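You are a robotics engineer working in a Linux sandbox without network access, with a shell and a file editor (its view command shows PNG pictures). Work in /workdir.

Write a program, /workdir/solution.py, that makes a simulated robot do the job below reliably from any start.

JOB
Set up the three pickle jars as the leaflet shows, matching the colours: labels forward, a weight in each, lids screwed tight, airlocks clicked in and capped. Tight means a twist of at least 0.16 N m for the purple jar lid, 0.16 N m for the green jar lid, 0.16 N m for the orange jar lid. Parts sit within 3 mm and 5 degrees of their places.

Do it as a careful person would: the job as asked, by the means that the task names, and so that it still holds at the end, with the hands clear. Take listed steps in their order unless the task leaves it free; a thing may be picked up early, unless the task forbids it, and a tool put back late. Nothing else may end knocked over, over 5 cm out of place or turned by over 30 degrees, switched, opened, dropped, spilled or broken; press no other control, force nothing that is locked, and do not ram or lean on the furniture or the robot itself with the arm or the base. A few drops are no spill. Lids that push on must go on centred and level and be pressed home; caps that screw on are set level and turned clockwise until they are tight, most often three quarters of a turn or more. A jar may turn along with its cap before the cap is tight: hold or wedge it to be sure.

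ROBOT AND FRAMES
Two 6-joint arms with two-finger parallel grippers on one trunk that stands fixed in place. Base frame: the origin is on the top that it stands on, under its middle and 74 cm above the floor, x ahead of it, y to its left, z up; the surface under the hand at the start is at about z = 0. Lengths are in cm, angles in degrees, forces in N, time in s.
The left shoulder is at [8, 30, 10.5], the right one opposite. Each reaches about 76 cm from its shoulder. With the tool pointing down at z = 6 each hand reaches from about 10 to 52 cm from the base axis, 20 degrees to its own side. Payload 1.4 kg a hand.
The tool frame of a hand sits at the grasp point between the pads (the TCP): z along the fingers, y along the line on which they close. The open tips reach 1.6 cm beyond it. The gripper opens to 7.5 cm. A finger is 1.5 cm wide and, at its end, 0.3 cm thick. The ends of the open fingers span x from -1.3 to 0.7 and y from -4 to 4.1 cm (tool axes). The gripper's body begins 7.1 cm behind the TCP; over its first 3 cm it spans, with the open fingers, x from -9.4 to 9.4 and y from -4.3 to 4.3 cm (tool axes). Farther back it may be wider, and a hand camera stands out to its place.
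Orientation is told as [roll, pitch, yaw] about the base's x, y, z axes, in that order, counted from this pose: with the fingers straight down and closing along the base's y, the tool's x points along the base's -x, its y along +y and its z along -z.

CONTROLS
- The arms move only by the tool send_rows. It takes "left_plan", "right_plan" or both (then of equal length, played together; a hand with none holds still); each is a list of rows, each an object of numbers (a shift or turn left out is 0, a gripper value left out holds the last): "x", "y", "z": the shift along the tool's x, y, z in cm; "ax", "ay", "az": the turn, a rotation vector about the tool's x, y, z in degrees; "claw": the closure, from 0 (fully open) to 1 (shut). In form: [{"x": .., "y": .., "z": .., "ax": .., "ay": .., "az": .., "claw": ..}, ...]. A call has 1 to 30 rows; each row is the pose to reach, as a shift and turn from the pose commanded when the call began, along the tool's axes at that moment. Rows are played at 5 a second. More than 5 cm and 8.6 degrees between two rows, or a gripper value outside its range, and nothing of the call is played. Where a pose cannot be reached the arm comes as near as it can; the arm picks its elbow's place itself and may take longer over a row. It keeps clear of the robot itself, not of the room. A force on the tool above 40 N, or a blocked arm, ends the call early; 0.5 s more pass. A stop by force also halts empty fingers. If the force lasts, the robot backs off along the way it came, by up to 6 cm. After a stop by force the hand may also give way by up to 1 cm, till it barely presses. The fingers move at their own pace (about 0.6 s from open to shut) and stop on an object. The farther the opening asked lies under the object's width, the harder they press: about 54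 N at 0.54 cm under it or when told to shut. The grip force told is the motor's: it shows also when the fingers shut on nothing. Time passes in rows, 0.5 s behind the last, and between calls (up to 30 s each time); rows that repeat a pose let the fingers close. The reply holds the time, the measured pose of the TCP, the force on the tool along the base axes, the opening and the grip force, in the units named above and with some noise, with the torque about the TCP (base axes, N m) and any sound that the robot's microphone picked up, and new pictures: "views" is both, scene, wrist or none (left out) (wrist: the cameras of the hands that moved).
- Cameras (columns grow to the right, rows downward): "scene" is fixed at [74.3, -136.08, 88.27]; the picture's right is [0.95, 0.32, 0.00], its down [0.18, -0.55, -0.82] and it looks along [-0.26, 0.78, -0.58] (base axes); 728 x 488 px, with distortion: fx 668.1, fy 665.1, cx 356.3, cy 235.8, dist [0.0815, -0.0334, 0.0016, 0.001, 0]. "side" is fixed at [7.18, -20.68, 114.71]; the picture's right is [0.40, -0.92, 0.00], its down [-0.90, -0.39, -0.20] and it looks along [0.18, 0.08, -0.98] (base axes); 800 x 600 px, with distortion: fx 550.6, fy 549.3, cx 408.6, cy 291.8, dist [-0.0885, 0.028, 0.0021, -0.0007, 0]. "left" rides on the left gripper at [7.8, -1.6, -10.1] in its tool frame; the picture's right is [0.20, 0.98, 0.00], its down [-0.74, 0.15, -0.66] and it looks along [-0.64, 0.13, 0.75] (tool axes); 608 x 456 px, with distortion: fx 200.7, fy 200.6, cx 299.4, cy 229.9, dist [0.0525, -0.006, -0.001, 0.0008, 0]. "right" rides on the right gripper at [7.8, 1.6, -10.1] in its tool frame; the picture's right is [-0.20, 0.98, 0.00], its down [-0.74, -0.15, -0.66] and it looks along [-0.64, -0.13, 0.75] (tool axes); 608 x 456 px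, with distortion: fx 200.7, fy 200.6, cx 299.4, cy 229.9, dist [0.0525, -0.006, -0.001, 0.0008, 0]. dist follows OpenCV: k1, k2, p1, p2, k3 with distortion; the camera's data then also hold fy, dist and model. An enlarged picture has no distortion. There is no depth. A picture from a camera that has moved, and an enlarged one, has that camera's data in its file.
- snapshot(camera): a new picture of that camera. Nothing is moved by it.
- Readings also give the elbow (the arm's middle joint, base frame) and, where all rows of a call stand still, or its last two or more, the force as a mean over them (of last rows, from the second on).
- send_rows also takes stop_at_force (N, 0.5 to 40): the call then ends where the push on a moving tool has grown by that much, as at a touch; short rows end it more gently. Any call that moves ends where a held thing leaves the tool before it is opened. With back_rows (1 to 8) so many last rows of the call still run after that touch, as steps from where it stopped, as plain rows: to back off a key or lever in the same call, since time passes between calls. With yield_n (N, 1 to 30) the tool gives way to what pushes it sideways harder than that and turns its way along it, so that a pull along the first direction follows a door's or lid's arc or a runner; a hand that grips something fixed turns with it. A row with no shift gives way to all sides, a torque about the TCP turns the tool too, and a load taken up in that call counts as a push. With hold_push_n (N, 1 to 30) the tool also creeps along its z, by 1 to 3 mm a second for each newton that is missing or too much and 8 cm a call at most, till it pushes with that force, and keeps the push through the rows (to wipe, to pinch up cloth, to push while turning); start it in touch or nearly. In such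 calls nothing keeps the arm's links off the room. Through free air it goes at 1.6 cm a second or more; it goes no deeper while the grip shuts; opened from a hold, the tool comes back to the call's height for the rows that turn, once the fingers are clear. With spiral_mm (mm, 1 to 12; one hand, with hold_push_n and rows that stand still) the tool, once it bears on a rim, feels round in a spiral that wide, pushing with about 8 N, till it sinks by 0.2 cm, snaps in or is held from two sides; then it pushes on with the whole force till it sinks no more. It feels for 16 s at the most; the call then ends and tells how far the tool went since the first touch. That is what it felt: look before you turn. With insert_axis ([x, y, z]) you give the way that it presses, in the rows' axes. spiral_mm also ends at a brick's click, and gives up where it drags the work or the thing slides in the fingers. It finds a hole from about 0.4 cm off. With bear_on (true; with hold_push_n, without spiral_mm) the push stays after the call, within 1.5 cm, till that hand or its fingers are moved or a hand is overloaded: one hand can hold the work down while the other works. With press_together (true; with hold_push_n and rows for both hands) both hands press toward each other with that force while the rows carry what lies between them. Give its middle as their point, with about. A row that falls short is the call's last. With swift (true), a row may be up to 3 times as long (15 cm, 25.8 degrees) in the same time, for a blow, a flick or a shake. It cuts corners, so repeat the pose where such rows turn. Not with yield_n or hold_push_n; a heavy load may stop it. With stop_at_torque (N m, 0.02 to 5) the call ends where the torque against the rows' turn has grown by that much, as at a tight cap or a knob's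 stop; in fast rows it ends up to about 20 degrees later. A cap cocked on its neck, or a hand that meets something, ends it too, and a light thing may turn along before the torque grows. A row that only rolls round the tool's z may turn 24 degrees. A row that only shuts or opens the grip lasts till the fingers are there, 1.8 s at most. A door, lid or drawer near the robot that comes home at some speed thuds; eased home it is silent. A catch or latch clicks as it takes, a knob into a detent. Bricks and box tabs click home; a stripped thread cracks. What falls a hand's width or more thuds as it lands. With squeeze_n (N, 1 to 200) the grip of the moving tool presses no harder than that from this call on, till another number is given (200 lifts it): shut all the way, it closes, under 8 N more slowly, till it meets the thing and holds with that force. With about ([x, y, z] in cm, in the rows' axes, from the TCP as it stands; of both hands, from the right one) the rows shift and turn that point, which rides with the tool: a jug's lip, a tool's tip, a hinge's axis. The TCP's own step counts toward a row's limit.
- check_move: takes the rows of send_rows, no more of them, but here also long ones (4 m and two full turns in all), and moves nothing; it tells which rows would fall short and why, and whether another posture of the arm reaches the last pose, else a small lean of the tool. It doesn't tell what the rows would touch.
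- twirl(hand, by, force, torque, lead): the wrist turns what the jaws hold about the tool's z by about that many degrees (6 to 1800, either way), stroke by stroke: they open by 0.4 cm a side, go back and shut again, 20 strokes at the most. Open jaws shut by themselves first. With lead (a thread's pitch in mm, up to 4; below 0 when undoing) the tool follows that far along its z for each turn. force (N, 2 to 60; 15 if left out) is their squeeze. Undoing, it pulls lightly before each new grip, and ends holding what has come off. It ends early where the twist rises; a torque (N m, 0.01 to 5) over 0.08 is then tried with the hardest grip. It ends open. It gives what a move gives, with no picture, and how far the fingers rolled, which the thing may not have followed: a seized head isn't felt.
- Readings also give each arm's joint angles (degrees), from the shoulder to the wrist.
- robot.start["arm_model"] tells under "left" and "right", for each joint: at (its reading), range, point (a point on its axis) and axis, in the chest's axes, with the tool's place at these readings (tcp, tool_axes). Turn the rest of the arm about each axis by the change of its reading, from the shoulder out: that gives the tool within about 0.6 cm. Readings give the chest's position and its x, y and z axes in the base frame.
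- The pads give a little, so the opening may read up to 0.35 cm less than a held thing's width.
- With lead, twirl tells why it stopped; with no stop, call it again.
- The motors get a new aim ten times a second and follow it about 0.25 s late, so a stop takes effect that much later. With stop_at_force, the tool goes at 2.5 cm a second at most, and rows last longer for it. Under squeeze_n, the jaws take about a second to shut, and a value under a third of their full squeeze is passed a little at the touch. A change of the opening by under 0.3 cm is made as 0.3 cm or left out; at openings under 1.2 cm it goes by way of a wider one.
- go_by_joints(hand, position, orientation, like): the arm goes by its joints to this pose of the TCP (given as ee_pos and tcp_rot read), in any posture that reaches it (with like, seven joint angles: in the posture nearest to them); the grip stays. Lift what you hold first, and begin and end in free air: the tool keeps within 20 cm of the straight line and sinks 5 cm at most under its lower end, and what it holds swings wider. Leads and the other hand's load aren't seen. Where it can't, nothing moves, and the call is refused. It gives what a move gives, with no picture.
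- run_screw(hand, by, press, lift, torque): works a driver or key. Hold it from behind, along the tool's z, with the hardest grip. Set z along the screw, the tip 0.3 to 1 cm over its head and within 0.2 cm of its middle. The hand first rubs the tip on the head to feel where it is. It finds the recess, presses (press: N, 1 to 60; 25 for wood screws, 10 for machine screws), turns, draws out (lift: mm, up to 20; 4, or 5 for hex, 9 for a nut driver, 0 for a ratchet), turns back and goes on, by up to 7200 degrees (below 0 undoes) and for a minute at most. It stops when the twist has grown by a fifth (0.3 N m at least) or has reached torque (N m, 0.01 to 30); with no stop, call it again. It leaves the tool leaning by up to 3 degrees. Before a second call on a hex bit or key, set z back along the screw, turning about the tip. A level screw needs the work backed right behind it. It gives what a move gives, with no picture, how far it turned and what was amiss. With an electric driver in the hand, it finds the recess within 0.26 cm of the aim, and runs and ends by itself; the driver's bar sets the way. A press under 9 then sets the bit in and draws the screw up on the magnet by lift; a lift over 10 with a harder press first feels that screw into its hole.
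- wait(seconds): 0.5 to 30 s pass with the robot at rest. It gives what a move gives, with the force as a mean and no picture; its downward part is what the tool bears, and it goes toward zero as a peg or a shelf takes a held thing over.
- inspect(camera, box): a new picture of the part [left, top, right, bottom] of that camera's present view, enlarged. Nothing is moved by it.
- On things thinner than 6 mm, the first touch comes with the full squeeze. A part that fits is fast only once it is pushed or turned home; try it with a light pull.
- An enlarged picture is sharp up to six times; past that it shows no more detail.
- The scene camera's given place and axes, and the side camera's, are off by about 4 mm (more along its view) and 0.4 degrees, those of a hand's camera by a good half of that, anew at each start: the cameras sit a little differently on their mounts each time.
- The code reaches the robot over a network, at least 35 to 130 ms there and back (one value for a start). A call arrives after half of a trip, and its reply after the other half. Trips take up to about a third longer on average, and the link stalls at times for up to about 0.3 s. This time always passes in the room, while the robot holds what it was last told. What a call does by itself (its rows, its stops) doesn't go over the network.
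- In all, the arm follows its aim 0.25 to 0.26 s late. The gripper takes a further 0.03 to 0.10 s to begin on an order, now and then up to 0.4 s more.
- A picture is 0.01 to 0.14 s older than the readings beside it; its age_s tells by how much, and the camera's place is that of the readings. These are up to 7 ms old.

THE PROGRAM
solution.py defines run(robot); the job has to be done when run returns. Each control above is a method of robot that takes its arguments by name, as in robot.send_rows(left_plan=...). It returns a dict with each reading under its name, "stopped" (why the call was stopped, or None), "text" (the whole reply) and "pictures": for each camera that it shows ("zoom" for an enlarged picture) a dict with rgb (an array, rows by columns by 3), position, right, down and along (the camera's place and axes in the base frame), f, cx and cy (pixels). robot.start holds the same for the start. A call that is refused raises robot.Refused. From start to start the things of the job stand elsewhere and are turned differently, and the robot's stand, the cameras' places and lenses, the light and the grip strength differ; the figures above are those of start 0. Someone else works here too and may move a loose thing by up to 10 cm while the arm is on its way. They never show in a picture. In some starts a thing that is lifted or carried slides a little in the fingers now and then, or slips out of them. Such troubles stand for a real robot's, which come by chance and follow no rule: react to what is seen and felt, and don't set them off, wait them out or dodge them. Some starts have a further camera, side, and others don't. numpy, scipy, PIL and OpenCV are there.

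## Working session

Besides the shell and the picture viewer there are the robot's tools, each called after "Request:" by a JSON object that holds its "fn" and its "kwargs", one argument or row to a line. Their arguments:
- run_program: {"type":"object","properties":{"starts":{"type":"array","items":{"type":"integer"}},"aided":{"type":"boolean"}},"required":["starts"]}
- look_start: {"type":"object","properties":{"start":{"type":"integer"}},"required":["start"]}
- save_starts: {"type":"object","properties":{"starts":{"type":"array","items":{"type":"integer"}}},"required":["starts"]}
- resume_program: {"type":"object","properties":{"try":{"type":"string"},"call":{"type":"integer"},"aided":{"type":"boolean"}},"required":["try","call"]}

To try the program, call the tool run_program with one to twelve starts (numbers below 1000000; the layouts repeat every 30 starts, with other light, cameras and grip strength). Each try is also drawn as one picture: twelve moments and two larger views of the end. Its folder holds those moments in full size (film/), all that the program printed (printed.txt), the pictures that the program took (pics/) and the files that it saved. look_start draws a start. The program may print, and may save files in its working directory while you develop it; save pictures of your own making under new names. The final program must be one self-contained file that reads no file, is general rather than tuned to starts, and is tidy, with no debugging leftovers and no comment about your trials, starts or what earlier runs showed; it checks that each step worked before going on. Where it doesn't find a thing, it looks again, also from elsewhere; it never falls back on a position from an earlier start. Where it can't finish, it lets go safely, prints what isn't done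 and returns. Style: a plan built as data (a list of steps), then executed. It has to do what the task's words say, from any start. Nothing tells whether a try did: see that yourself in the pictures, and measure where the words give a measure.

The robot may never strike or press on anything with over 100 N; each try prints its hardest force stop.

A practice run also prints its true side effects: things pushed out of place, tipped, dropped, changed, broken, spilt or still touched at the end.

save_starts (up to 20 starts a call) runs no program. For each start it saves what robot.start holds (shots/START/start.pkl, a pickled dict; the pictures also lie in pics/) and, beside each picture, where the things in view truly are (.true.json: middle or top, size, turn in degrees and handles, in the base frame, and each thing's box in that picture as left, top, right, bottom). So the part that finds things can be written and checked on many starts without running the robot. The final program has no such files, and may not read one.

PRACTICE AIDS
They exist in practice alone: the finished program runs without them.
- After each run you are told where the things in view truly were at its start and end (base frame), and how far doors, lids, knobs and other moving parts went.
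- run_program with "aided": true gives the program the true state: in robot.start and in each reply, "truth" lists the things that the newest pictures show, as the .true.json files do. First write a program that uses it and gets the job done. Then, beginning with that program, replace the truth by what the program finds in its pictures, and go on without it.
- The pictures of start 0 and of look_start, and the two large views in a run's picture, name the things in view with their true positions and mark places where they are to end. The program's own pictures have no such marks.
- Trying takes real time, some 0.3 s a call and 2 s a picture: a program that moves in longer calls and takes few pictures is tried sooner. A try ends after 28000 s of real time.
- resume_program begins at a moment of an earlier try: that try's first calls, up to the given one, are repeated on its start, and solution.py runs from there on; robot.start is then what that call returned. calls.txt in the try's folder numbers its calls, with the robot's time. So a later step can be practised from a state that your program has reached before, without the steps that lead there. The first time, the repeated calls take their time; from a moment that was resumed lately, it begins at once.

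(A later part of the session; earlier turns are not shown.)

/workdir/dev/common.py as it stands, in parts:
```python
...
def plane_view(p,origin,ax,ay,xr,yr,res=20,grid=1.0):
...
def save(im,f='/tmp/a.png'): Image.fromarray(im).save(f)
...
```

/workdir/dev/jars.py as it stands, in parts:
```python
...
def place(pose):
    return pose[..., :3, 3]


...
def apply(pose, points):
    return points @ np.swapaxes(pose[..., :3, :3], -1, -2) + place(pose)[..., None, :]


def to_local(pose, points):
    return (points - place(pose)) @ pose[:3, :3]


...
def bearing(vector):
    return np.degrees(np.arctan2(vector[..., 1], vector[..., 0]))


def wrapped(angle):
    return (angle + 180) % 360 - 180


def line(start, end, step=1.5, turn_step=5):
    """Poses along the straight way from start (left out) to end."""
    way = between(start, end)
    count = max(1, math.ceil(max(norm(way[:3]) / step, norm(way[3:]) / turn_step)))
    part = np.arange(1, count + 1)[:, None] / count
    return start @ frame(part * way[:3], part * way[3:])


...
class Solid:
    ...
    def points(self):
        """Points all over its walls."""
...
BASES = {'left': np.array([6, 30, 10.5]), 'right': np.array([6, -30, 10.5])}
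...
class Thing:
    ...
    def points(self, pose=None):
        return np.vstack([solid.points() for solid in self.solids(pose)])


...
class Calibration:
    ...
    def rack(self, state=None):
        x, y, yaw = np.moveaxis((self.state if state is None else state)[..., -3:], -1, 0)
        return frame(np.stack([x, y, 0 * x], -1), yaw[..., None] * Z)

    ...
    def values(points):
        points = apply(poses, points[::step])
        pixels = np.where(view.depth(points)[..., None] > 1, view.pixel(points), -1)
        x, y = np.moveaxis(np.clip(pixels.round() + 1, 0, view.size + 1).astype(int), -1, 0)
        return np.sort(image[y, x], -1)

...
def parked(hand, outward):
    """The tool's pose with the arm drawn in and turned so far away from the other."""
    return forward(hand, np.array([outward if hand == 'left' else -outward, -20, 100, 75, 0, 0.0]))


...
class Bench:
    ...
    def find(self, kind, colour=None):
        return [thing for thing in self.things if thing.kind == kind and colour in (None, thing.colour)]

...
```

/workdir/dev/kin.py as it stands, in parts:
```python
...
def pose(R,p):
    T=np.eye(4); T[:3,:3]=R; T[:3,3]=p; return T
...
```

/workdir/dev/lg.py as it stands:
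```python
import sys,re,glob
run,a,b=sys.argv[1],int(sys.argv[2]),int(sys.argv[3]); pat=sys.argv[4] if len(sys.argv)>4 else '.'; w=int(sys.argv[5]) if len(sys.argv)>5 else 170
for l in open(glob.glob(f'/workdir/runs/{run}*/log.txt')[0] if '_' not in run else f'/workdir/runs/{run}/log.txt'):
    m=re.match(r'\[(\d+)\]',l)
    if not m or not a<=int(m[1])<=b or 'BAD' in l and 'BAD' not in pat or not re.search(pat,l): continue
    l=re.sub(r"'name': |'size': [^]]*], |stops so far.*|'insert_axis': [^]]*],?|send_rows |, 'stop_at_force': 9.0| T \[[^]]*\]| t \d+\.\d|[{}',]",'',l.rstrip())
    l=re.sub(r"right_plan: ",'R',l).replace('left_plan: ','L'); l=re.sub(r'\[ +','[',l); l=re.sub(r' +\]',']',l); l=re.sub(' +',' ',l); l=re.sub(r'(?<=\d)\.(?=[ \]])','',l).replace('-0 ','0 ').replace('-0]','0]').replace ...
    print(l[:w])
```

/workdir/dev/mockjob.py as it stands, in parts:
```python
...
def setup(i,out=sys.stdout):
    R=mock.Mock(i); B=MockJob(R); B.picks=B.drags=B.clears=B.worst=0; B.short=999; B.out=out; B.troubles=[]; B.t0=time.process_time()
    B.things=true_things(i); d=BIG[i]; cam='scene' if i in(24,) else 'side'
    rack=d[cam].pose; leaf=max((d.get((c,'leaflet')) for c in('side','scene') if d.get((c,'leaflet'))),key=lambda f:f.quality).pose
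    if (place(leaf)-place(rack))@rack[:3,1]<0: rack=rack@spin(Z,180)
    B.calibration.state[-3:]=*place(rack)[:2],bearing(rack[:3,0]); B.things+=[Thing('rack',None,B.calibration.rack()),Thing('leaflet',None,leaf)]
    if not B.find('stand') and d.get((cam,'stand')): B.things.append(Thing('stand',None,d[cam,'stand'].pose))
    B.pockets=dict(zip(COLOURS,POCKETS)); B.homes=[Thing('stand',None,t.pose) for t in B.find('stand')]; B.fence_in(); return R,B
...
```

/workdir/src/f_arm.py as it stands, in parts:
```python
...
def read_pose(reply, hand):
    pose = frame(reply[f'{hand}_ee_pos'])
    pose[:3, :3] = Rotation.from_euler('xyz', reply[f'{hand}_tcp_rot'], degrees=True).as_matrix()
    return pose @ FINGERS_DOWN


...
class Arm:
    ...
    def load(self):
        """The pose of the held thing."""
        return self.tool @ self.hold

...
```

```bash
cd /workdir/dev && python lg.py 029_start11 60 100 '^(?!.*(identify|inspect|snapshot))' 200 2>/dev/null | head -60; sed -n 113,115p ../runs/029_start11/log.txt | cut -c1-900; sed -n 88,92p ../runs/029_start11/calls.txt | cut -c1-300; ls ../runs/029_start11 | head -40
```

```text
[91] R13 pos [22.49 -43.99 23.01] F [0.2 5.7 2.4] w 7.45 0.1 STOP stopped in row 12 (right hand): the force on the tool passed its limit at 62 N (the readings are from after the stop); the commanded p
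[92] R13 pos [27.29 -22.66 21.6] F [0.9 -0.2 -0.2] w 7.2 0.1 
[93] R1 pos [26.86 -22.51 21.97] F [1.0 0.0 0.8] w 7.2 0.0 
[98] == read_rack
[99] R12 pos [27.04 -37.69 22.16] F [1.6 -0.5 1.4] w 7.2 0.0 
[100] R1 pos [27.23 -37.62 21.91] F [0.6 -1.6 1.2] w 7.2 0.1 
[100] == calibrate left
[89]   identify cap NO q 0.16 vis 1.00 [0.28 0.  ] moved [ 0.4  1.  -0.3 -0.   0.  -0. ] at [ 18.76 -55.56   0.51] lean 0.0 err [-23.74 -39.46  -0.29] tilt 0 yaw -87.0 -0 merit -0.29
[90]   identify weight ok q 0.13 vis 1.00 [0.12 0.15] moved [-0.4  1.2  0.  -0.   0.  -0. ] at [ 48.03 -20.2    1.27] lean 0.0 err [31.23 -5.4   0.07] tilt 0 yaw 14.0 -0 merit -0.28
[91] send_rows {'right_plan': 13} t 107.3 pos [22.49, -43.99, 23.01] F [0.2, 5.7, 2.4] T [-0.79, 0.18, 0.06] w 7.45 0.1 STOP stopped in row 12 (right hand): the force on the tool passed its limit at 62 N (the readings are from after the stop); the commanded pose is now the measured one stops so far: 1, the hardest at 62 N stopped in row 12 (right hand): the force on the tool passed its limit at 62 N (the readings are from after the stop); the commanded pose is now the measured one
88 102.9 s inspect
89 103.4 s inspect
90 103.7 s inspect
91 107.3 s send_rows
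92 110.7 s send_rows
calls.txt
cp_00_121.pkl
cp_01_197.pkl
cp_02_197.pkl
cp_03_266.pkl
cp_04_322.pkl
cp_05_395.pkl
cp_06_427.pkl
cp_07_462.pkl
cp_08_494.pkl
cp_09_587.pkl
cp_10_668.pkl
cp_11_744.pkl
cp_12_931.pkl
cp_13_981.pkl
cp_14_1028.pkl
cp_15_1061.pkl
cp_16_1088.pkl
cp_17_1143.pkl
cp_18_1146.pkl
film
film.png
fits
log.txt
pics
printed.txt
solution.py
```

View /workdir/runs/029_start11/film.png

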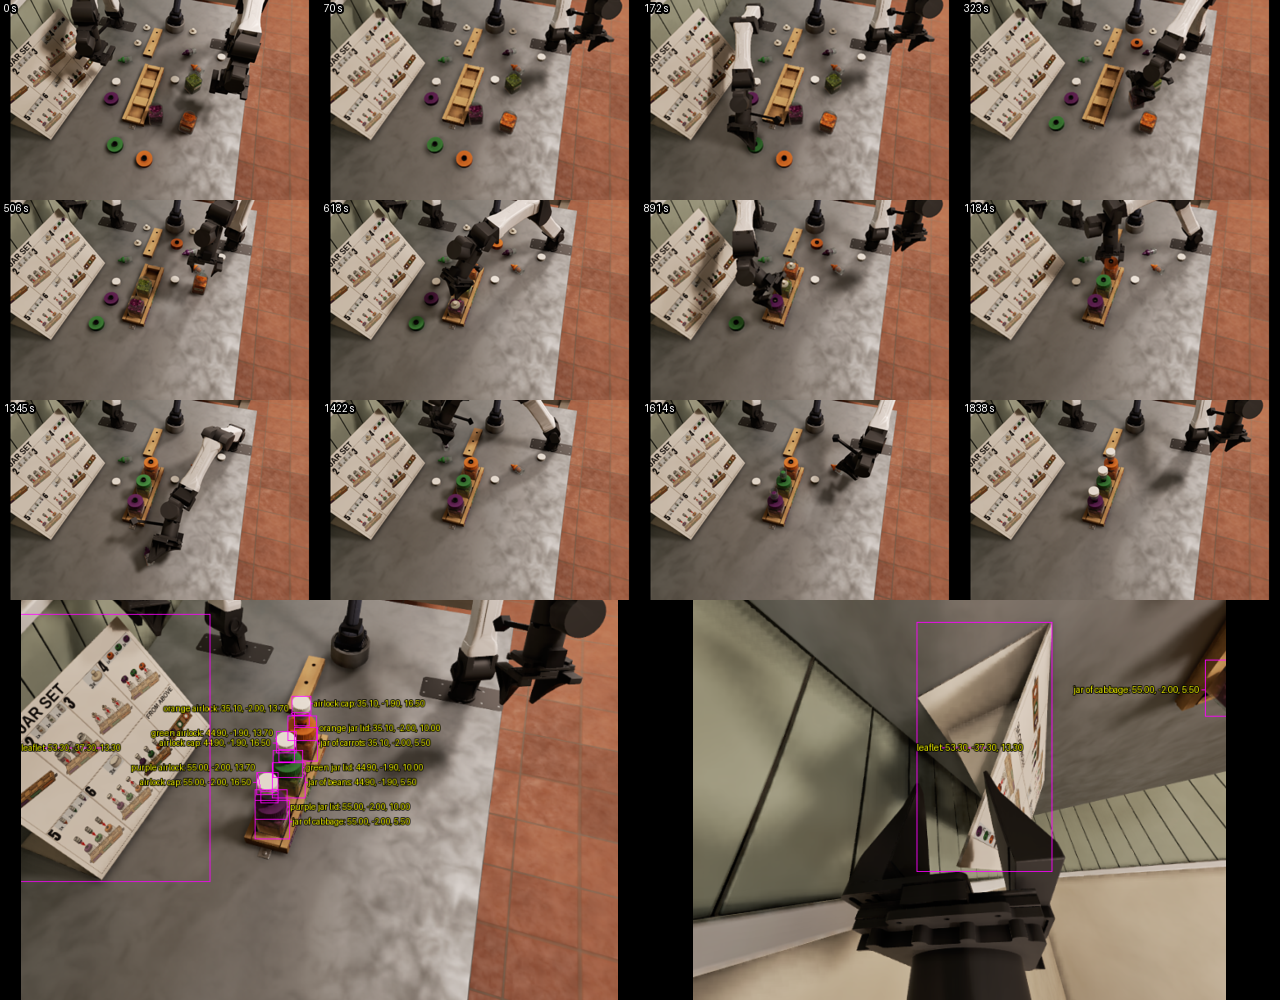

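```bash
cd /workdir/dev && cat common.py && cat mockjob.py && cat topv.py && cat lg.py && cat harness.py
```

```text
import pickle, json, numpy as np, glob, cv2
def load(i): return pickle.load(open(f'/workdir/shots/{i}/start.pkl','rb'))
def truth(i):
    th={}
    for f in glob.glob(f'/workdir/shots/{i}/pics/*.true.json'):
        for t in json.load(open(f))['things']:
            th[(t['name'],tuple(t['centre']))]=t
    return list(th.values())
def project(p,P):
    P=np.asarray(P,float); d=P-np.asarray(p['position'])
    x=d@np.asarray(p['right']); y=d@np.asarray(p['down']); z=d@np.asarray(p['along'])
    x=x/z;y=y/z
    if 'dist' in p:
        k1,k2,p1,p2,k3=p['dist']; r2=x*x+y*y
        g=1+k1*r2+k2*r2*r2+k3*r2**3
        x,y=x*g+2*p1*x*y+p2*(r2+2*x*x), y*g+p1*(r2+2*y*y)+2*p2*x*y
    return np.stack([p['f']*x+p['cx'],p.get('fy',p['f'])*y+p['cy']],-1)
def topdown(p,z=0,x0=-15,x1=95,y0=-85,y1=45,res=5):
    xs=np.arange(x1,x0,-1/res); ys=np.arange(y1,y0,-1/res)
    X,Y=np.meshgrid(xs,ys,indexing='ij')
    uv=project(p,np.stack([X,Y,np.full_like(X,z)],-1)).astype(np.float32)
    return cv2.remap(p['rgb'],uv[...,0],uv[...,1],cv2.INTER_CUBIC)
from PIL import Image
def P(run,name): return pickle.load(open(f'/workdir/runs/{run}/{name}.pkl','rb'))
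def plane_view(p,origin,ax,ay,xr,yr,res=20,grid=1.0):
    origin,ax,ay=map(np.asarray,(origin,ax,ay))
    xs=np.arange(xr[0],xr[1],1/res); ys=np.arange(yr[1],yr[0],-1/res)
    Xg,Yg=np.meshgrid(xs,ys)
    uv=project(p,origin+Xg[...,None]*ax+Yg[...,None]*ay).astype(np.float32)
    im=cv2.remap(p['rgb'],uv[...,0],uv[...,1],cv2.INTER_CUBIC).copy()
    if grid:
        ov=im.copy()
        for x in np.arange(np.ceil(xr[0]),xr[1],grid):
            u=int(round((x-xr[0])*res)); cv2.line(ov,(u,0),(u,im.shape[0]),(255,0,0) if x%5==0 else (0,160,255),1)
            if x%2==0: cv2.putText(im,'%g'%x,(u+2,12),0,0.4,(255,255,0),1); cv2.putText(ov,'%g'%x,(u+2,12),0,0.4,(255,255,0),1)
        for y in np.arange(np.ceil(yr[0]),yr[1],grid):
            v=int(round((yr[1]-y)*res)); cv2.line(ov,(0,v),(im.shape[1],v),(255,0,0) if y%5==0 else (0,160,255),1)
            if y%2==0: cv2.putText(im,'%g'%y,(2,v-2),0,0.4,(255,255,0),1); cv2.putText(ov,'%g'%y,(2,v-2),0,0.4,(255,255,0),1)
        im=cv2.addWeighted(im,0.6,ov,0.4,0)
    return im
def save(im,f='/tmp/a.png'): Image.fromarray(im).save(f)
def gam(im,g=0.55): return (255*(im/255.)**g).astype(np.uint8)
import sys,time; sys.path.insert(0,'/workdir/dev')
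from harness import *
from jars import *
import mock, common, jars
BIG=pickle.load(open('/workdir/dev/big.pkl','rb'))
YAWS=pickle.load(open('/workdir/dev/yaws.pkl','rb'))
def true_things(i):
    th=[]
    for j in [i]+([i+30] if i<10 else []):
      for t in common.truth(j):
        if (YAWS.get((i,t['name']),t['yaw'])-t['yaw'])%180==90: t=dict(t,yaw=YAWS[i,t['name']])
        x=from_truth(t)
        if x.kind=='leaflet': continue
        if not any(o.kind==x.kind and o.colour==x.colour and norm(o.middle-x.middle)<1 for o in th): th.append(x)
    return th
class MockJob(Job):
    def say(s,*a): print(*a,file=s.out,flush=True)
    def measure(s,arm,thing,doubt=1.0): return thing.pose
    def measure_held(s,arm): return True
    def sight_rack(s,arm): return s.calibration.rack()
    def review(s,*a): pass
    def search(s): pass
    def seek_large(s,*a): return True
    def read_label(s,jar): return 0
    def confirm(s,*a): pass
    def sink(s,arm,seat): super().sink(arm,seat); return True
    def pick(s,thing,move):
        s.say('   pick',thing,move.arm.hand,'cost %.1f'%move.cost,'final' if move.final else 'via',thing.middle,'->',place(move.end),'tilts',180-lean(move.tools)); s.picks+=1; s.worst=max(s.worst,move.cost)
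        return super().pick(thing,move)
    def drag(s,thing,drag):
        s.say('   drag',thing,drag.arm.hand,'cost %.1f'%drag.cost,thing.middle,drag.gain); s.drags+=1
        return super().drag(thing,drag)
    def clear_for(s,thing,action,blockers):
        s.say('   clear for',thing,[str(b) for b in blockers]); s.clears+=1
        return super().clear_for(thing,action,blockers)
    def stroke(s,arm,lid,point):
        t=super().stroke(arm,lid,point); s.say('   stroke',arm.hand,len(t)*5,'tilt %.0f'%(180-lean(t[0]))); s.short=min(s.short,len(t)*5); return t
    def attempt(s,action):
        def act():
            try: return action()
            except Trouble as e: s.say('   !!',e); s.troubles.append(str(e)); raise
        s.say(getattr(action,'func',action).__name__,getattr(action,'args',''),'calls',s.robot.calls,'cpu %.0f'%(time.process_time()-s.t0))
        return super().attempt(act)
def grip(arm,thing,squeeze,width=None): arm.set_opening(width or thing.shape.grip_width)
def bear(arm,most): arm.snaps+=1
ofollow=Arm.follow
def follow(arm,tools,**o):
    if 'stop_at_torque' in o:
        arm.k=getattr(arm,'k',0)+1
        if arm.k%4 in(3,0): return 'torque'
    return ofollow(arm,tools,**o)
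Arm.grip=grip; Arm.bear_down=bear; Arm.follow=follow
def setup(i,out=sys.stdout):
    R=mock.Mock(i); B=MockJob(R); B.picks=B.drags=B.clears=B.worst=0; B.short=999; B.out=out; B.troubles=[]; B.t0=time.process_time()
    B.things=true_things(i); d=BIG[i]; cam='scene' if i in(24,) else 'side'
    rack=d[cam].pose; leaf=max((d.get((c,'leaflet')) for c in('side','scene') if d.get((c,'leaflet'))),key=lambda f:f.quality).pose
    if (place(leaf)-place(rack))@rack[:3,1]<0: rack=rack@spin(Z,180)
    B.calibration.state[-3:]=*place(rack)[:2],bearing(rack[:3,0]); B.things+=[Thing('rack',None,B.calibration.rack()),Thing('leaflet',None,leaf)]
    if not B.find('stand') and d.get((cam,'stand')): B.things.append(Thing('stand',None,d[cam,'stand'].pose))
    B.pockets=dict(zip(COLOURS,POCKETS)); B.homes=[Thing('stand',None,t.pose) for t in B.find('stand')]; B.fence_in(); return R,B
def one(i):
    with open(f'/tmp/mock{i}.txt','w') as out:
        try:
            R,B=setup(i,out); miss=B.missing()
            for kind,colour in miss: B.things.append(Thing(kind,colour,resting(Thing(kind,colour,np.eye(4)),np.array([[20.+7*len(B.missing()),-45]]),[0])[0,0]))
            B.engage(B.arms['right'])
            with contextlib.redirect_stdout(out): ok=B.execute(B.plan())
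            r=f'{i} {"ok" if ok else "FAIL"} missing {len(miss)} calls {R.calls} rows {R.rows} cpu {time.process_time()-B.t0:.0f} picks {B.picks} drags {B.drags} clears {B.clears} worst {B.worst:.1f} stroke {B.short} left {B.arms["left"].calibrated} {B.troubles[:3]}'
        except Exception as e:
            import traceback; traceback.print_exc(file=out); r=f'{i} EXC {e!r}'
    print(r,flush=True)
if __name__=='__main__':
    from multiprocessing import Pool
    ids=[int(a) for a in sys.argv[1:]] or range(30)
    with Pool(2) as p: list(p.imap_unordered(one,ids))
"""top view of a checkpoint's state"""
from harness import *
from jars import *
def load(path):
    n,B,_=pickle.load(open(path,'rb')); return B
def draw(B,fn,extra=(),box=(0,90,-75,40),k=9):
    im=np.full((int((box[1]-box[0])*k),int((box[3]-box[2])*k),3),255,np.uint8)
    def px(p): return np.c_[(box[3]-p[:,1])*k,(box[1]-p[:,0])*k].astype(np.int32)
    col={'purple':(150,0,150),'green':(0,160,0),'orange':(240,130,0),None:(90,90,90)}
    for t in B.things:
        for s in t.solids():
            p=s.points(); p=p[p[:,2]<9] if t.kind=='leaflet' else p
            cv2.polylines(im,[cv2.convexHull(px(p))],True,col[t.colour],1)
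        cv2.putText(im,t.kind[:3],tuple(px(t.middle[None])[0]),0,0.4,(0,0,0))
    for b in BASES.values(): cv2.circle(im,tuple(px(b[None])[0]),5*k,(0,0,255))
    for p in extra:
        for q in px(p): cv2.circle(im,tuple(q),1,(255,0,0),-1)
    Image.fromarray(im).save(fn)
if __name__=='__main__': draw(load(sys.argv[1]),sys.argv[2])
import sys,re,glob
run,a,b=sys.argv[1],int(sys.argv[2]),int(sys.argv[3]); pat=sys.argv[4] if len(sys.argv)>4 else '.'; w=int(sys.argv[5]) if len(sys.argv)>5 else 170
for l in open(glob.glob(f'/workdir/runs/{run}*/log.txt')[0] if '_' not in run else f'/workdir/runs/{run}/log.txt'):
    m=re.match(r'\[(\d+)\]',l)
    if not m or not a<=int(m[1])<=b or 'BAD' in l and 'BAD' not in pat or not re.search(pat,l): continue
    l=re.sub(r"'name': |'size': [^]]*], |stops so far.*|'insert_axis': [^]]*],?|send_rows |, 'stop_at_force': 9.0| T \[[^]]*\]| t \d+\.\d|[{}',]",'',l.rstrip())
    l=re.sub(r"right_plan: ",'R',l).replace('left_plan: ','L'); l=re.sub(r'\[ +','[',l); l=re.sub(r' +\]',']',l); l=re.sub(' +',' ',l); l=re.sub(r'(?<=\d)\.(?=[ \]])','',l).replace('-0 ','0 ').replace('-0]','0]').replace('measure_held','held').replace('measure ','m ')
    print(l[:w])
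import sys, os, time, pickle, numpy as np, cv2
sys.path.insert(0,'/workdir/dev')
import jars as J, dbg
from PIL import Image
np.set_printoptions(precision=2,suppress=True,linewidth=220)
cv2.setNumThreads(1)
NAMES={'jar of cabbage':('jar','purple'),'jar of beans':('jar','green'),'jar of carrots':('jar','orange'),'pickle weight':('weight',None),'airlock cap':('cap',None),'leaflet':('leaflet',None),'airlock stand':('stand',None)}
for c in J.COLOURS: NAMES[c+' jar lid']=('lid',c); NAMES[c+' airlock']=('airlock',c)
def from_truth(t):
    k,c=NAMES[t['name']]; x,y,z=t['centre']
    if k=='airlock':
        T=J.frame([x,y,z],t['yaw']*J.Z)@J.spin(J.Y,t['tilt'])@J.spin(J.Z,180)@J.frame(-3.35*J.Z)
    else: T=J.frame([x,y,t['foot_top_z'][0]],t['yaw']*J.Z)
    return J.Thing(k,c,T)
CAP=1700
class Capped(Exception): pass
class Proxy:
    def __init__(s,robot,n=0):
        s.robot=robot; s.start=robot.start; s.Refused=robot.Refused; s.n=n; s.truth=robot.start.get('truth') or []; s.log=open('log.txt','a'); s.last=None; s.last_t=0; s.B=None; s.all=list(s.truth)
    def say(s,*a):
        print(f'[{s.n}]',*a,file=s.log,flush=True)
    def __getattr__(s,name):
        f=getattr(s.robot,name)
        def call(**kw):
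            if s.n>=CAP: raise Capped
            r=f(**kw); s.n+=1; s.last=r; s.last_t=r.get('t',s.last_t)
            if r.get('pictures') and r.get('truth'): s.watch(r['truth'])
            if r.get('pictures') and r.get('truth'): s.truth=r['truth']; s.all=s.truth+[t for t in s.all if not any(u['name']==t['name'] and (np.linalg.norm(np.subtract(u['centre'],t['centre']))<1 or t['name'] not in('pickle weight','airlock cap')) for u in s.truth)]
            extra=[l for l in r['text'].split('\n') if l and not l.startswith(('t:','left_','right_','chest','right joints allow','left joints allow','truth'))]
            if name not in('snapshot','inspect'):
                h='left' if 'left_plan' in kw or kw.get('hand')=='left' else 'right'
                o={k:(v if not k.endswith('plan') else len(v)) for k,v in kw.items()}
                s.say(name,o,'t',r.get('t'),'pos',r.get(h+'_ee_pos'),'F',r.get(h+'_mean force') or r.get(h+'_contact_force'),'T',r.get(h+'_ft_torque'),'w',r.get(h+'_grip_width'),r.get(h+'_finger_force'),*(['STOP',r['stopped']] if r['stopped'] else []),*extra)
            return r
        return call
    def watch(s,truth):
        for t in truth:
            c=[u for u in s.all if u['name']==t['name']]
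            if not c or 'centre' not in t: continue
            u=min(c,key=lambda u:np.linalg.norm(np.subtract(u['centre'],t['centre'])))
            d=np.linalg.norm(np.subtract(u['centre'],t['centre']))
            held=[a.held for a in getattr(s.B,'arms',{}).values() if a.held]
            if (d>0.05 or abs(u.get('tilt',0)-t.get('tilt',0))>1 or abs(J.wrapped(u['yaw']-t['yaw']))>2) and not any(NAMES.get(t['name'])==(h.kind,h.colour) and np.linalg.norm(h.middle[:2]-t['centre'][:2])<3 for h in held):
                s.say('   ~',t['name'],u['centre'],'->',t['centre'],'yaw',u['yaw'],t['yaw'],'tilt',t.get('tilt'))
    def true(s,thing):
        c=[t for t in s.truth if NAMES.get(t['name'])==(thing.kind,thing.colour)]
        if not c: return None
        return min(c,key=lambda t:np.linalg.norm(np.array(t['centre'])-thing.middle))
def hook(P,save_views=True):
    of=J.fit
    os.makedirs('fits',exist_ok=True); cnt=[0]
    def fit(view,thing,start,freedom,reaches=(20,10,5,3)):
        f=of(view,thing,start,freedom,reaches)
        t=P.true(thing); cnt[0]+=1
        mid=J.place(f.pose)+f.pose[:3,2]*{'jar':4.7,'weight':1.225}.get(thing.kind,thing.shape.middle)
        P.say('  fit',thing,'q %.2f'%f.quality,'vis %.2f'%f.in_sight,'moved',J.between(start,f.pose),'at',mid,'lean %.1f'%J.lean(f.pose),*(['err',mid-t['centre'],'tilt',t['tilt'],'yaw',t['yaw'],'%.1f'%J.bearing(f.pose[:3,2 if thing.kind=='airlock' else 0])] if t else []))
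        if save_views:
            im=dbg.draw(view,thing,start,k=1,col=(255,0,0)); im=dbg.draw(view,thing,f.pose,im,k=1)
            Image.fromarray(im).save(f'fits/{P.n:04d}_{cnt[0]:03d}_{thing.kind}.jpg',quality=90)
            v=J.View.__new__(J.View); v.__dict__.update(view.__dict__); v.image=np.clip(view.image,0,255).round().astype(np.uint8)
            pickle.dump((v,thing,start,freedom,reaches,t),open(f'fits/{P.n:04d}_{cnt[0]:03d}_{thing.kind}.pkl','wb'))
        return f
    J.fit=fit
def link(B,P):
    B.robot=P
    if P: P.B=B
    for a in [*B.arms.values(),*getattr(B,'cameras',[])]: a.robot=P
def checkpoint(P,B,name,extra=None):
    link(B,None); pickle.dump((P.n,B,extra),open(f'cp_{name}.pkl','wb')); link(B,P)
    P.say('CHECKPOINT',name)
def restore(robot,path):
    n,B,extra=pickle.load(open(path,'rb')); P=Proxy(robot,n); link(B,P)
    return P,B,extra
def trace(P,cls,names):
    for name in names:
        def wrap(f,name):
            def g(s,*a,**k):
                def short(x):
                    if isinstance(x,J.Thing): return f'{x}@{x.middle}'
                    if isinstance(x,J.Arm): return x.hand
                    if isinstance(x,J.FixedCamera): return x.name
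                    if isinstance(x,np.ndarray) and x.shape==(4,4): return str(J.place(x))
                    if isinstance(x,J.Move): return f'Move({x.arm.hand} cost {x.cost:.1f} {"final" if x.final else "via"} to {J.place(x.end)} tilts {180-J.lean(x.tools)})'
                    if isinstance(x,J.Drag): return f'Drag({x.arm.hand} cost {x.cost:.1f} gain {x.gain} tilt {180-J.lean(x.hook):.0f})'
                    if isinstance(x,np.ndarray): return f'arr{x.shape}' if x.size>3 else str(x)
                    if isinstance(x,list): return str([short(y) for y in x])
                    return str(x)
                P.say('==',name,*map(short,a))
                try: return f(s,*a,**k)
                except J.Trouble as e: P.say('!!',name,e); raise
            g.__name__=name
            return g
        setattr(cls,name,wrap(getattr(cls,name),name))
```

```bash
cd /workdir/dev && cat > walls.py <<'E'
from mockjob import *
import io
ims=[]
for i in range(30):
    R,B=setup(i,io.StringIO()); rack=B.calibration.rack(); S=common.load(i); leaf=B.find('leaflet')[0]
    res=2.2
    im=common.plane_view(S['pictures']['scene'],place(rack),rack[:3,0],rack[:3,1],(-75,75),(-55,75),res=res,grid=0)
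    def px(p): q=to_local(rack,np.atleast_2d(p)); return np.c_[(q[:,0]+75)*res,(75-q[:,1])*res].astype(np.int32)
    for w in B.walls:
        a=apply(w.pose,np.array([[-100,20,-50],[100,20,-50.]])); cv2.line(im,*map(tuple,px(a)),(255,0,0),1)
    for h,b in BASES.items(): cv2.circle(im,tuple(px(b)[0]),10,(0,0,255) if h=='right' else (0,200,0),2)
    lp=to_local(rack,leaf.points()); cv2.polylines(im,[cv2.convexHull(px(leaf.points()))],True,(255,255,0))
    for y in(50,): cv2.line(im,(0,int((75-y)*res)),(400,int((75-y)*res)),(0,255,255),1)
    cv2.putText(im,str(i),(4,280),0,0.7,(255,255,0),2); ims.append(im)
    print(i,'leaf mid',to_local(rack,leaf.middle).round(0),'back %.0f'%lp[:,1].max(),'yaw %.0f'%wrapped(bearing(leaf.pose[:3,0])-bearing(rack[:3,0])),'bases',[to_local(rack,b)[:2].round(0) for b in BASES.values()],'start',[to_local(rack,place(read_pose(S,h)))[:2].round(0) for h in BASES],'park',[to_local(rack,place(parked(h,20)))[:2].round(0) for h in BASES])
Image.fromarray(np.vstack([np.hstack(ims[k:k+6]) for k in range(0,30,6)])).save('/tmp/a.png')
E
OMP_NUM_THREADS=1 python walls.py
```

```text
0 leaf mid [ 6. 32. 13.] back 49 yaw -10 bases [array([-62.,  13.]), array([-20., -29.])] start [array([-38.,  37.]), array([  5., -37.])] park [array([-53.,  33.]), array([  0., -20.])]
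1 leaf mid [-4. 35. 13.] back 50 yaw 3 bases [array([-57.,   9.]), array([-15., -34.])] start [array([-39.,  26.]), array([ 9., -9.])] park [array([-48.,  29.]), array([  6., -24.])]
2 leaf mid [ 5. 36. 13.] back 52 yaw 3 bases [array([-62.,  13.]), array([-19., -29.])] start [array([-38.,  37.]), array([ 4., -5.])] park [array([-53.,  33.]), array([  1., -20.])]
3 leaf mid [-0. 36. 13.] back 51 yaw 3 bases [array([-62.,  13.]), array([-20., -29.])] start [array([-38.,  37.]), array([  6., -34.])] park [array([-53.,  33.]), array([  0., -20.])]
4 leaf mid [ 1. 36. 13.] back 50 yaw 2 bases [array([-57.,  13.]), array([-14., -29.])] start [array([-33.,  37.]), array([10., -5.])] park [array([-47.,  34.]), array([  6., -19.])]
5 leaf mid [-8. 33. 13.] back 50 yaw -9 bases [array([-62.,   9.]), array([-20., -34.])] start [array([-33.,  26.]), array([  4., -10.])] park [array([-53.,  29.]), array([ -0., -25.])]
6 leaf mid [ 6. 33. 13.] back 49 yaw 4 bases [array([-57.,   8.]), array([-14., -34.])] start [array([-33.,  32.]), array([  9., -10.])] park [array([-47.,  29.]), array([  6., -25.])]
7 leaf mid [-3. 35. 13.] back 52 yaw 9 bases [array([-55., -27.]), array([  5., -26.])] start [array([-55.,   7.]), array([ 29., -16.])] park [array([-63.,  -6.]), array([13., -5.])]
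8 leaf mid [12. 31. 13.] back 49 yaw 14 bases [array([-45., -26.]), array([ 15., -26.])] start [array([-45.,   8.]), array([15.,  8.])] park [array([-53.,  -5.]), array([23., -5.])]
9 leaf mid [-8. 31. 13.] back 45 yaw 0 bases [array([-62.,  13.]), array([-19., -29.])] start [array([-38.,  37.]), array([ 5., -5.])] park [array([-52.,  33.]), array([  1., -19.])]
10 leaf mid [-0. 31. 13.] back 48 yaw -6 bases [array([-57.,   8.]), array([-14., -35.])] start [array([-33.,  31.]), array([  9., -11.])] park [array([-48.,  28.]), array([  6., -25.])]
11 leaf mid [-8. 35. 13.] back 51 yaw -6 bases [array([ 39., -32.]), array([39., 28.])] start [array([  5., -32.]), array([ 6., 20.])] park [array([ 18., -40.]), array([18., 36.])]
12 leaf mid [ 7. 32. 13.] back 47 yaw -4 bases [array([-57.,  14.]), array([-15., -29.])] start [array([-33.,  37.]), array([ 9., -5.])] park [array([-48.,  34.]), array([  5., -19.])]
13 leaf mid [-10.  35.  13.] back 52 yaw 10 bases [array([-47.,   8.]), array([ -4., -35.])] start [array([-26.,  21.]), array([ 19., -10.])] park [array([-37.,  28.]), array([ 16., -25.])]
14 leaf mid [-11.  34.  13.] back 50 yaw -6 bases [array([-45., -26.]), array([ 15., -26.])] start [array([-44.,   8.]), array([15.,  8.])] park [array([-52.,  -5.]), array([23., -5.])]
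15 leaf mid [10. 33. 13.] back 48 yaw 2 bases [array([-57.,   9.]), array([-15., -34.])] start [array([-33.,  32.]), array([  9., -10.])] park [array([-48.,  29.]), array([  5., -25.])]
16 leaf mid [-5. 35. 13.] back 51 yaw -5 bases [array([-63.,  13.]), array([-20., -29.])] start [array([-39.,  37.]), array([  5., -37.])] park [array([-53.,  33.]), array([  0., -20.])]
17 leaf mid [-3. 30. 13.] back 45 yaw -3 bases [array([-57.,   8.]), array([-15., -35.])] start [array([-40.,  25.]), array([  9., -11.])] park [array([-48.,  28.]), array([  5., -25.])]
18 leaf mid [-5. 29. 13.] back 43 yaw -2 bases [array([-60.,  13.]), array([-18., -30.])] start [array([-36.,  37.]), array([ 6., -5.])] park [array([-51.,  33.]), array([  2., -20.])]
19 leaf mid [-11.  34.  13.] back 49 yaw 2 bases [array([-47.,   8.]), array([ -5., -34.])] start [array([-26.,  21.]), array([ 22., -33.])] park [array([-38.,  28.]), array([ 15., -25.])]
20 leaf mid [ 7. 32. 13.] back 49 yaw -9 bases [array([-57.,   7.]), array([-14., -35.])] start [array([-33.,  31.]), array([  9., -11.])] park [array([-48.,  27.]), array([  6., -26.])]
21 leaf mid [ 9. 35. 13.] back 51 yaw -4 bases [array([-62.,  13.]), array([-20., -30.])] start [array([-38.,  36.]), array([  5., -37.])] park [array([-53.,  33.]), array([  1., -20.])]
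22 leaf mid [ 5. 35. 13.] back 50 yaw 3 bases [array([-57.,   7.]), array([-15., -35.])] start [array([-33.,  31.]), array([  9., -10.])] park [array([-48.,  28.]), array([  6., -25.])]
23 leaf mid [-3. 36. 13.] back 51 yaw 2 bases [array([-57.,   8.]), array([-14., -35.])] start [array([-33.,  31.]), array([ 10., -43.])] park [array([-47.,  28.]), array([  6., -25.])]
24 leaf mid [ 7. 36. 13.] back 53 yaw 8 bases [array([-61.,   8.]), array([-19., -34.])] start [array([-37.,  32.]), array([  5., -10.])] park [array([-52.,  29.]), array([  1., -25.])]
25 leaf mid [ 1. 33. 13.] back 49 yaw -7 bases [array([-57.,   8.]), array([-14., -34.])] start [array([-33.,  32.]), array([  9., -10.])] park [array([-47.,  29.]), array([  6., -25.])]
26 leaf mid [ 4. 32. 13.] back 46 yaw -1 bases [array([-55., -26.]), array([  5., -26.])] start [array([-55.,   8.]), array([ 29., -17.])] park [array([-63.,  -5.]), array([13., -5.])]
27 leaf mid [ 7. 36. 13.] back 50 yaw 2 bases [array([-56., -26.]), array([  4., -26.])] start [array([-55.,   8.]), array([ 28., -16.])] park [array([-63.,  -5.]), array([12., -5.])]
28 leaf mid [-9. 34. 13.] back 52 yaw 10 bases [array([-57.,   8.]), array([-14., -34.])] start [array([-36.,  21.]), array([  9., -10.])] park [array([-48.,  28.]), array([  6., -25.])]
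29 leaf mid [-1. 30. 13.] back 44 yaw -0 bases [array([-58.,  13.]), array([-15., -29.])] start [array([-34.,  37.]), array([  9., -39.])] park [array([-48.,  33.]), array([  5., -20.])]
```

View /tmp/a.png

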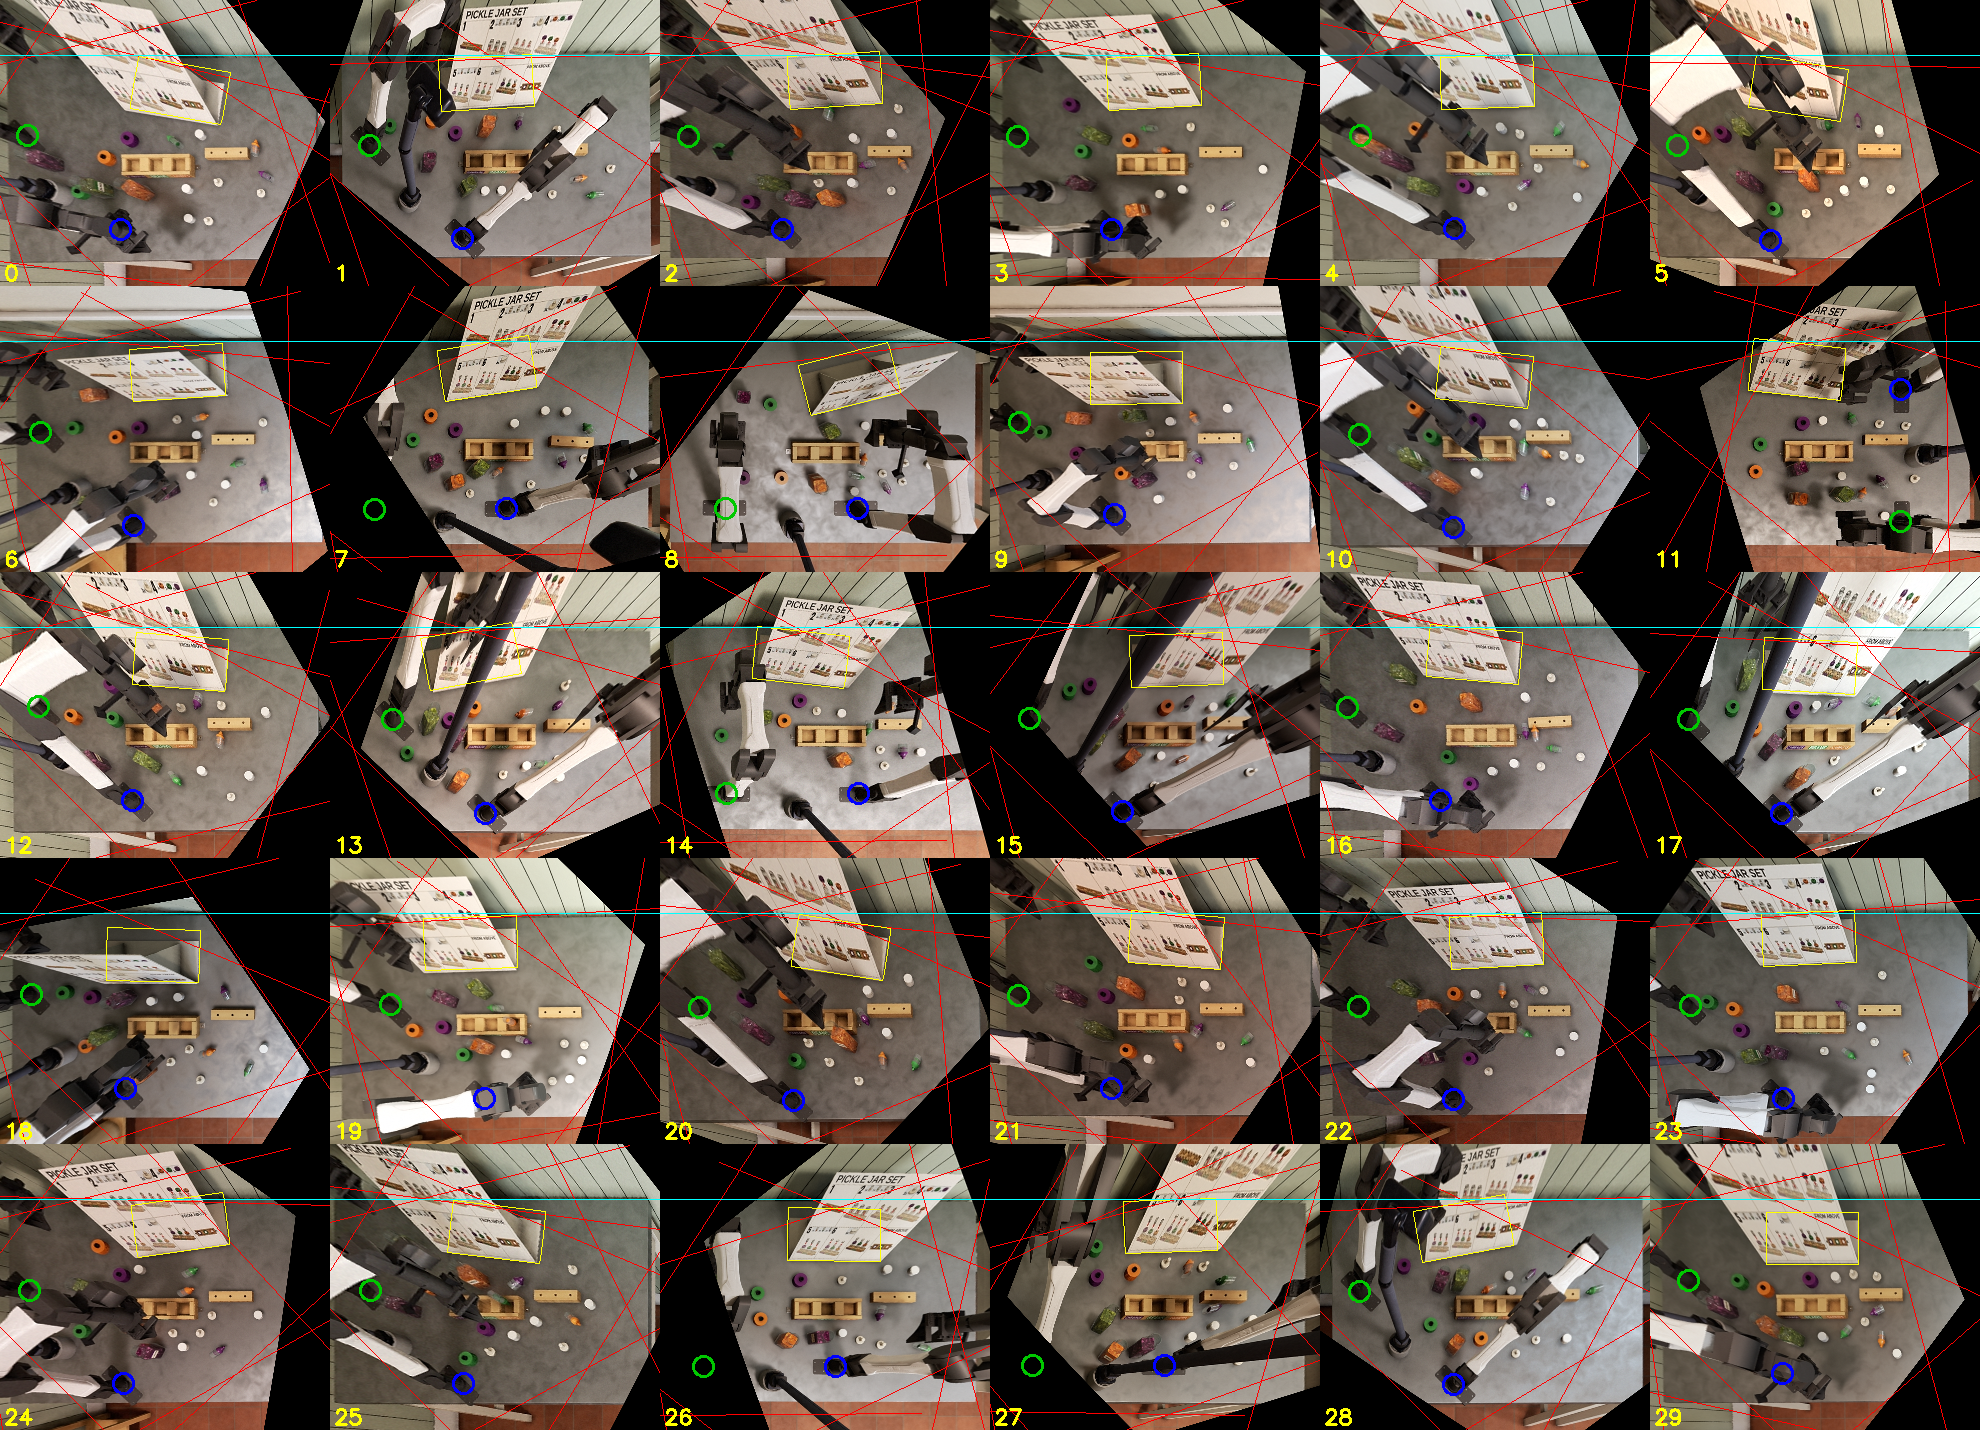

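```bash
cd /workdir/dev && cat > walls2.py <<'E'
from mockjob import *
import io
ims=[]
for i,cam in ((1,'scene'),(28,'scene'),(18,'scene'),(0,'side'),(7,'side'),(11,'side')):
    R,B=setup(i,io.StringIO()); rack=B.calibration.rack(); S=common.load(i)
    if cam not in S['pictures']: cam='scene'
    res=4
    im=common.plane_view(S['pictures'][cam],place(rack),rack[:3,0],rack[:3,1],(-100,-20),(-55,75),res=res,grid=0)
    for x in range(-100,-20,5):
        cv2.line(im,((x+100)*res,0),((x+100)*res,520),(255,0,0) if x%10==0 else (0,150,255),1) if -85<x<-60 else 0
        if x%10==0: cv2.putText(im,str(x),((x+100)*res-10,510),0,0.4,(255,255,0))
    ims.append(im); print(i,cam,to_local(rack,np.array(S['pictures'][cam]['position'])).round())
Image.fromarray(np.hstack(ims)).save('/tmp/a.png')
E
OMP_NUM_THREADS=1 python walls2.py
```

```text
1 scene [-63. -72. 121.]
28 scene [-57. -76. 116.]
18 scene [69. 38. 79.]
0 side [-26. -22. 115.]
7 side [  4. -25. 116.]
11 side [ 14. -24. 112.]
```

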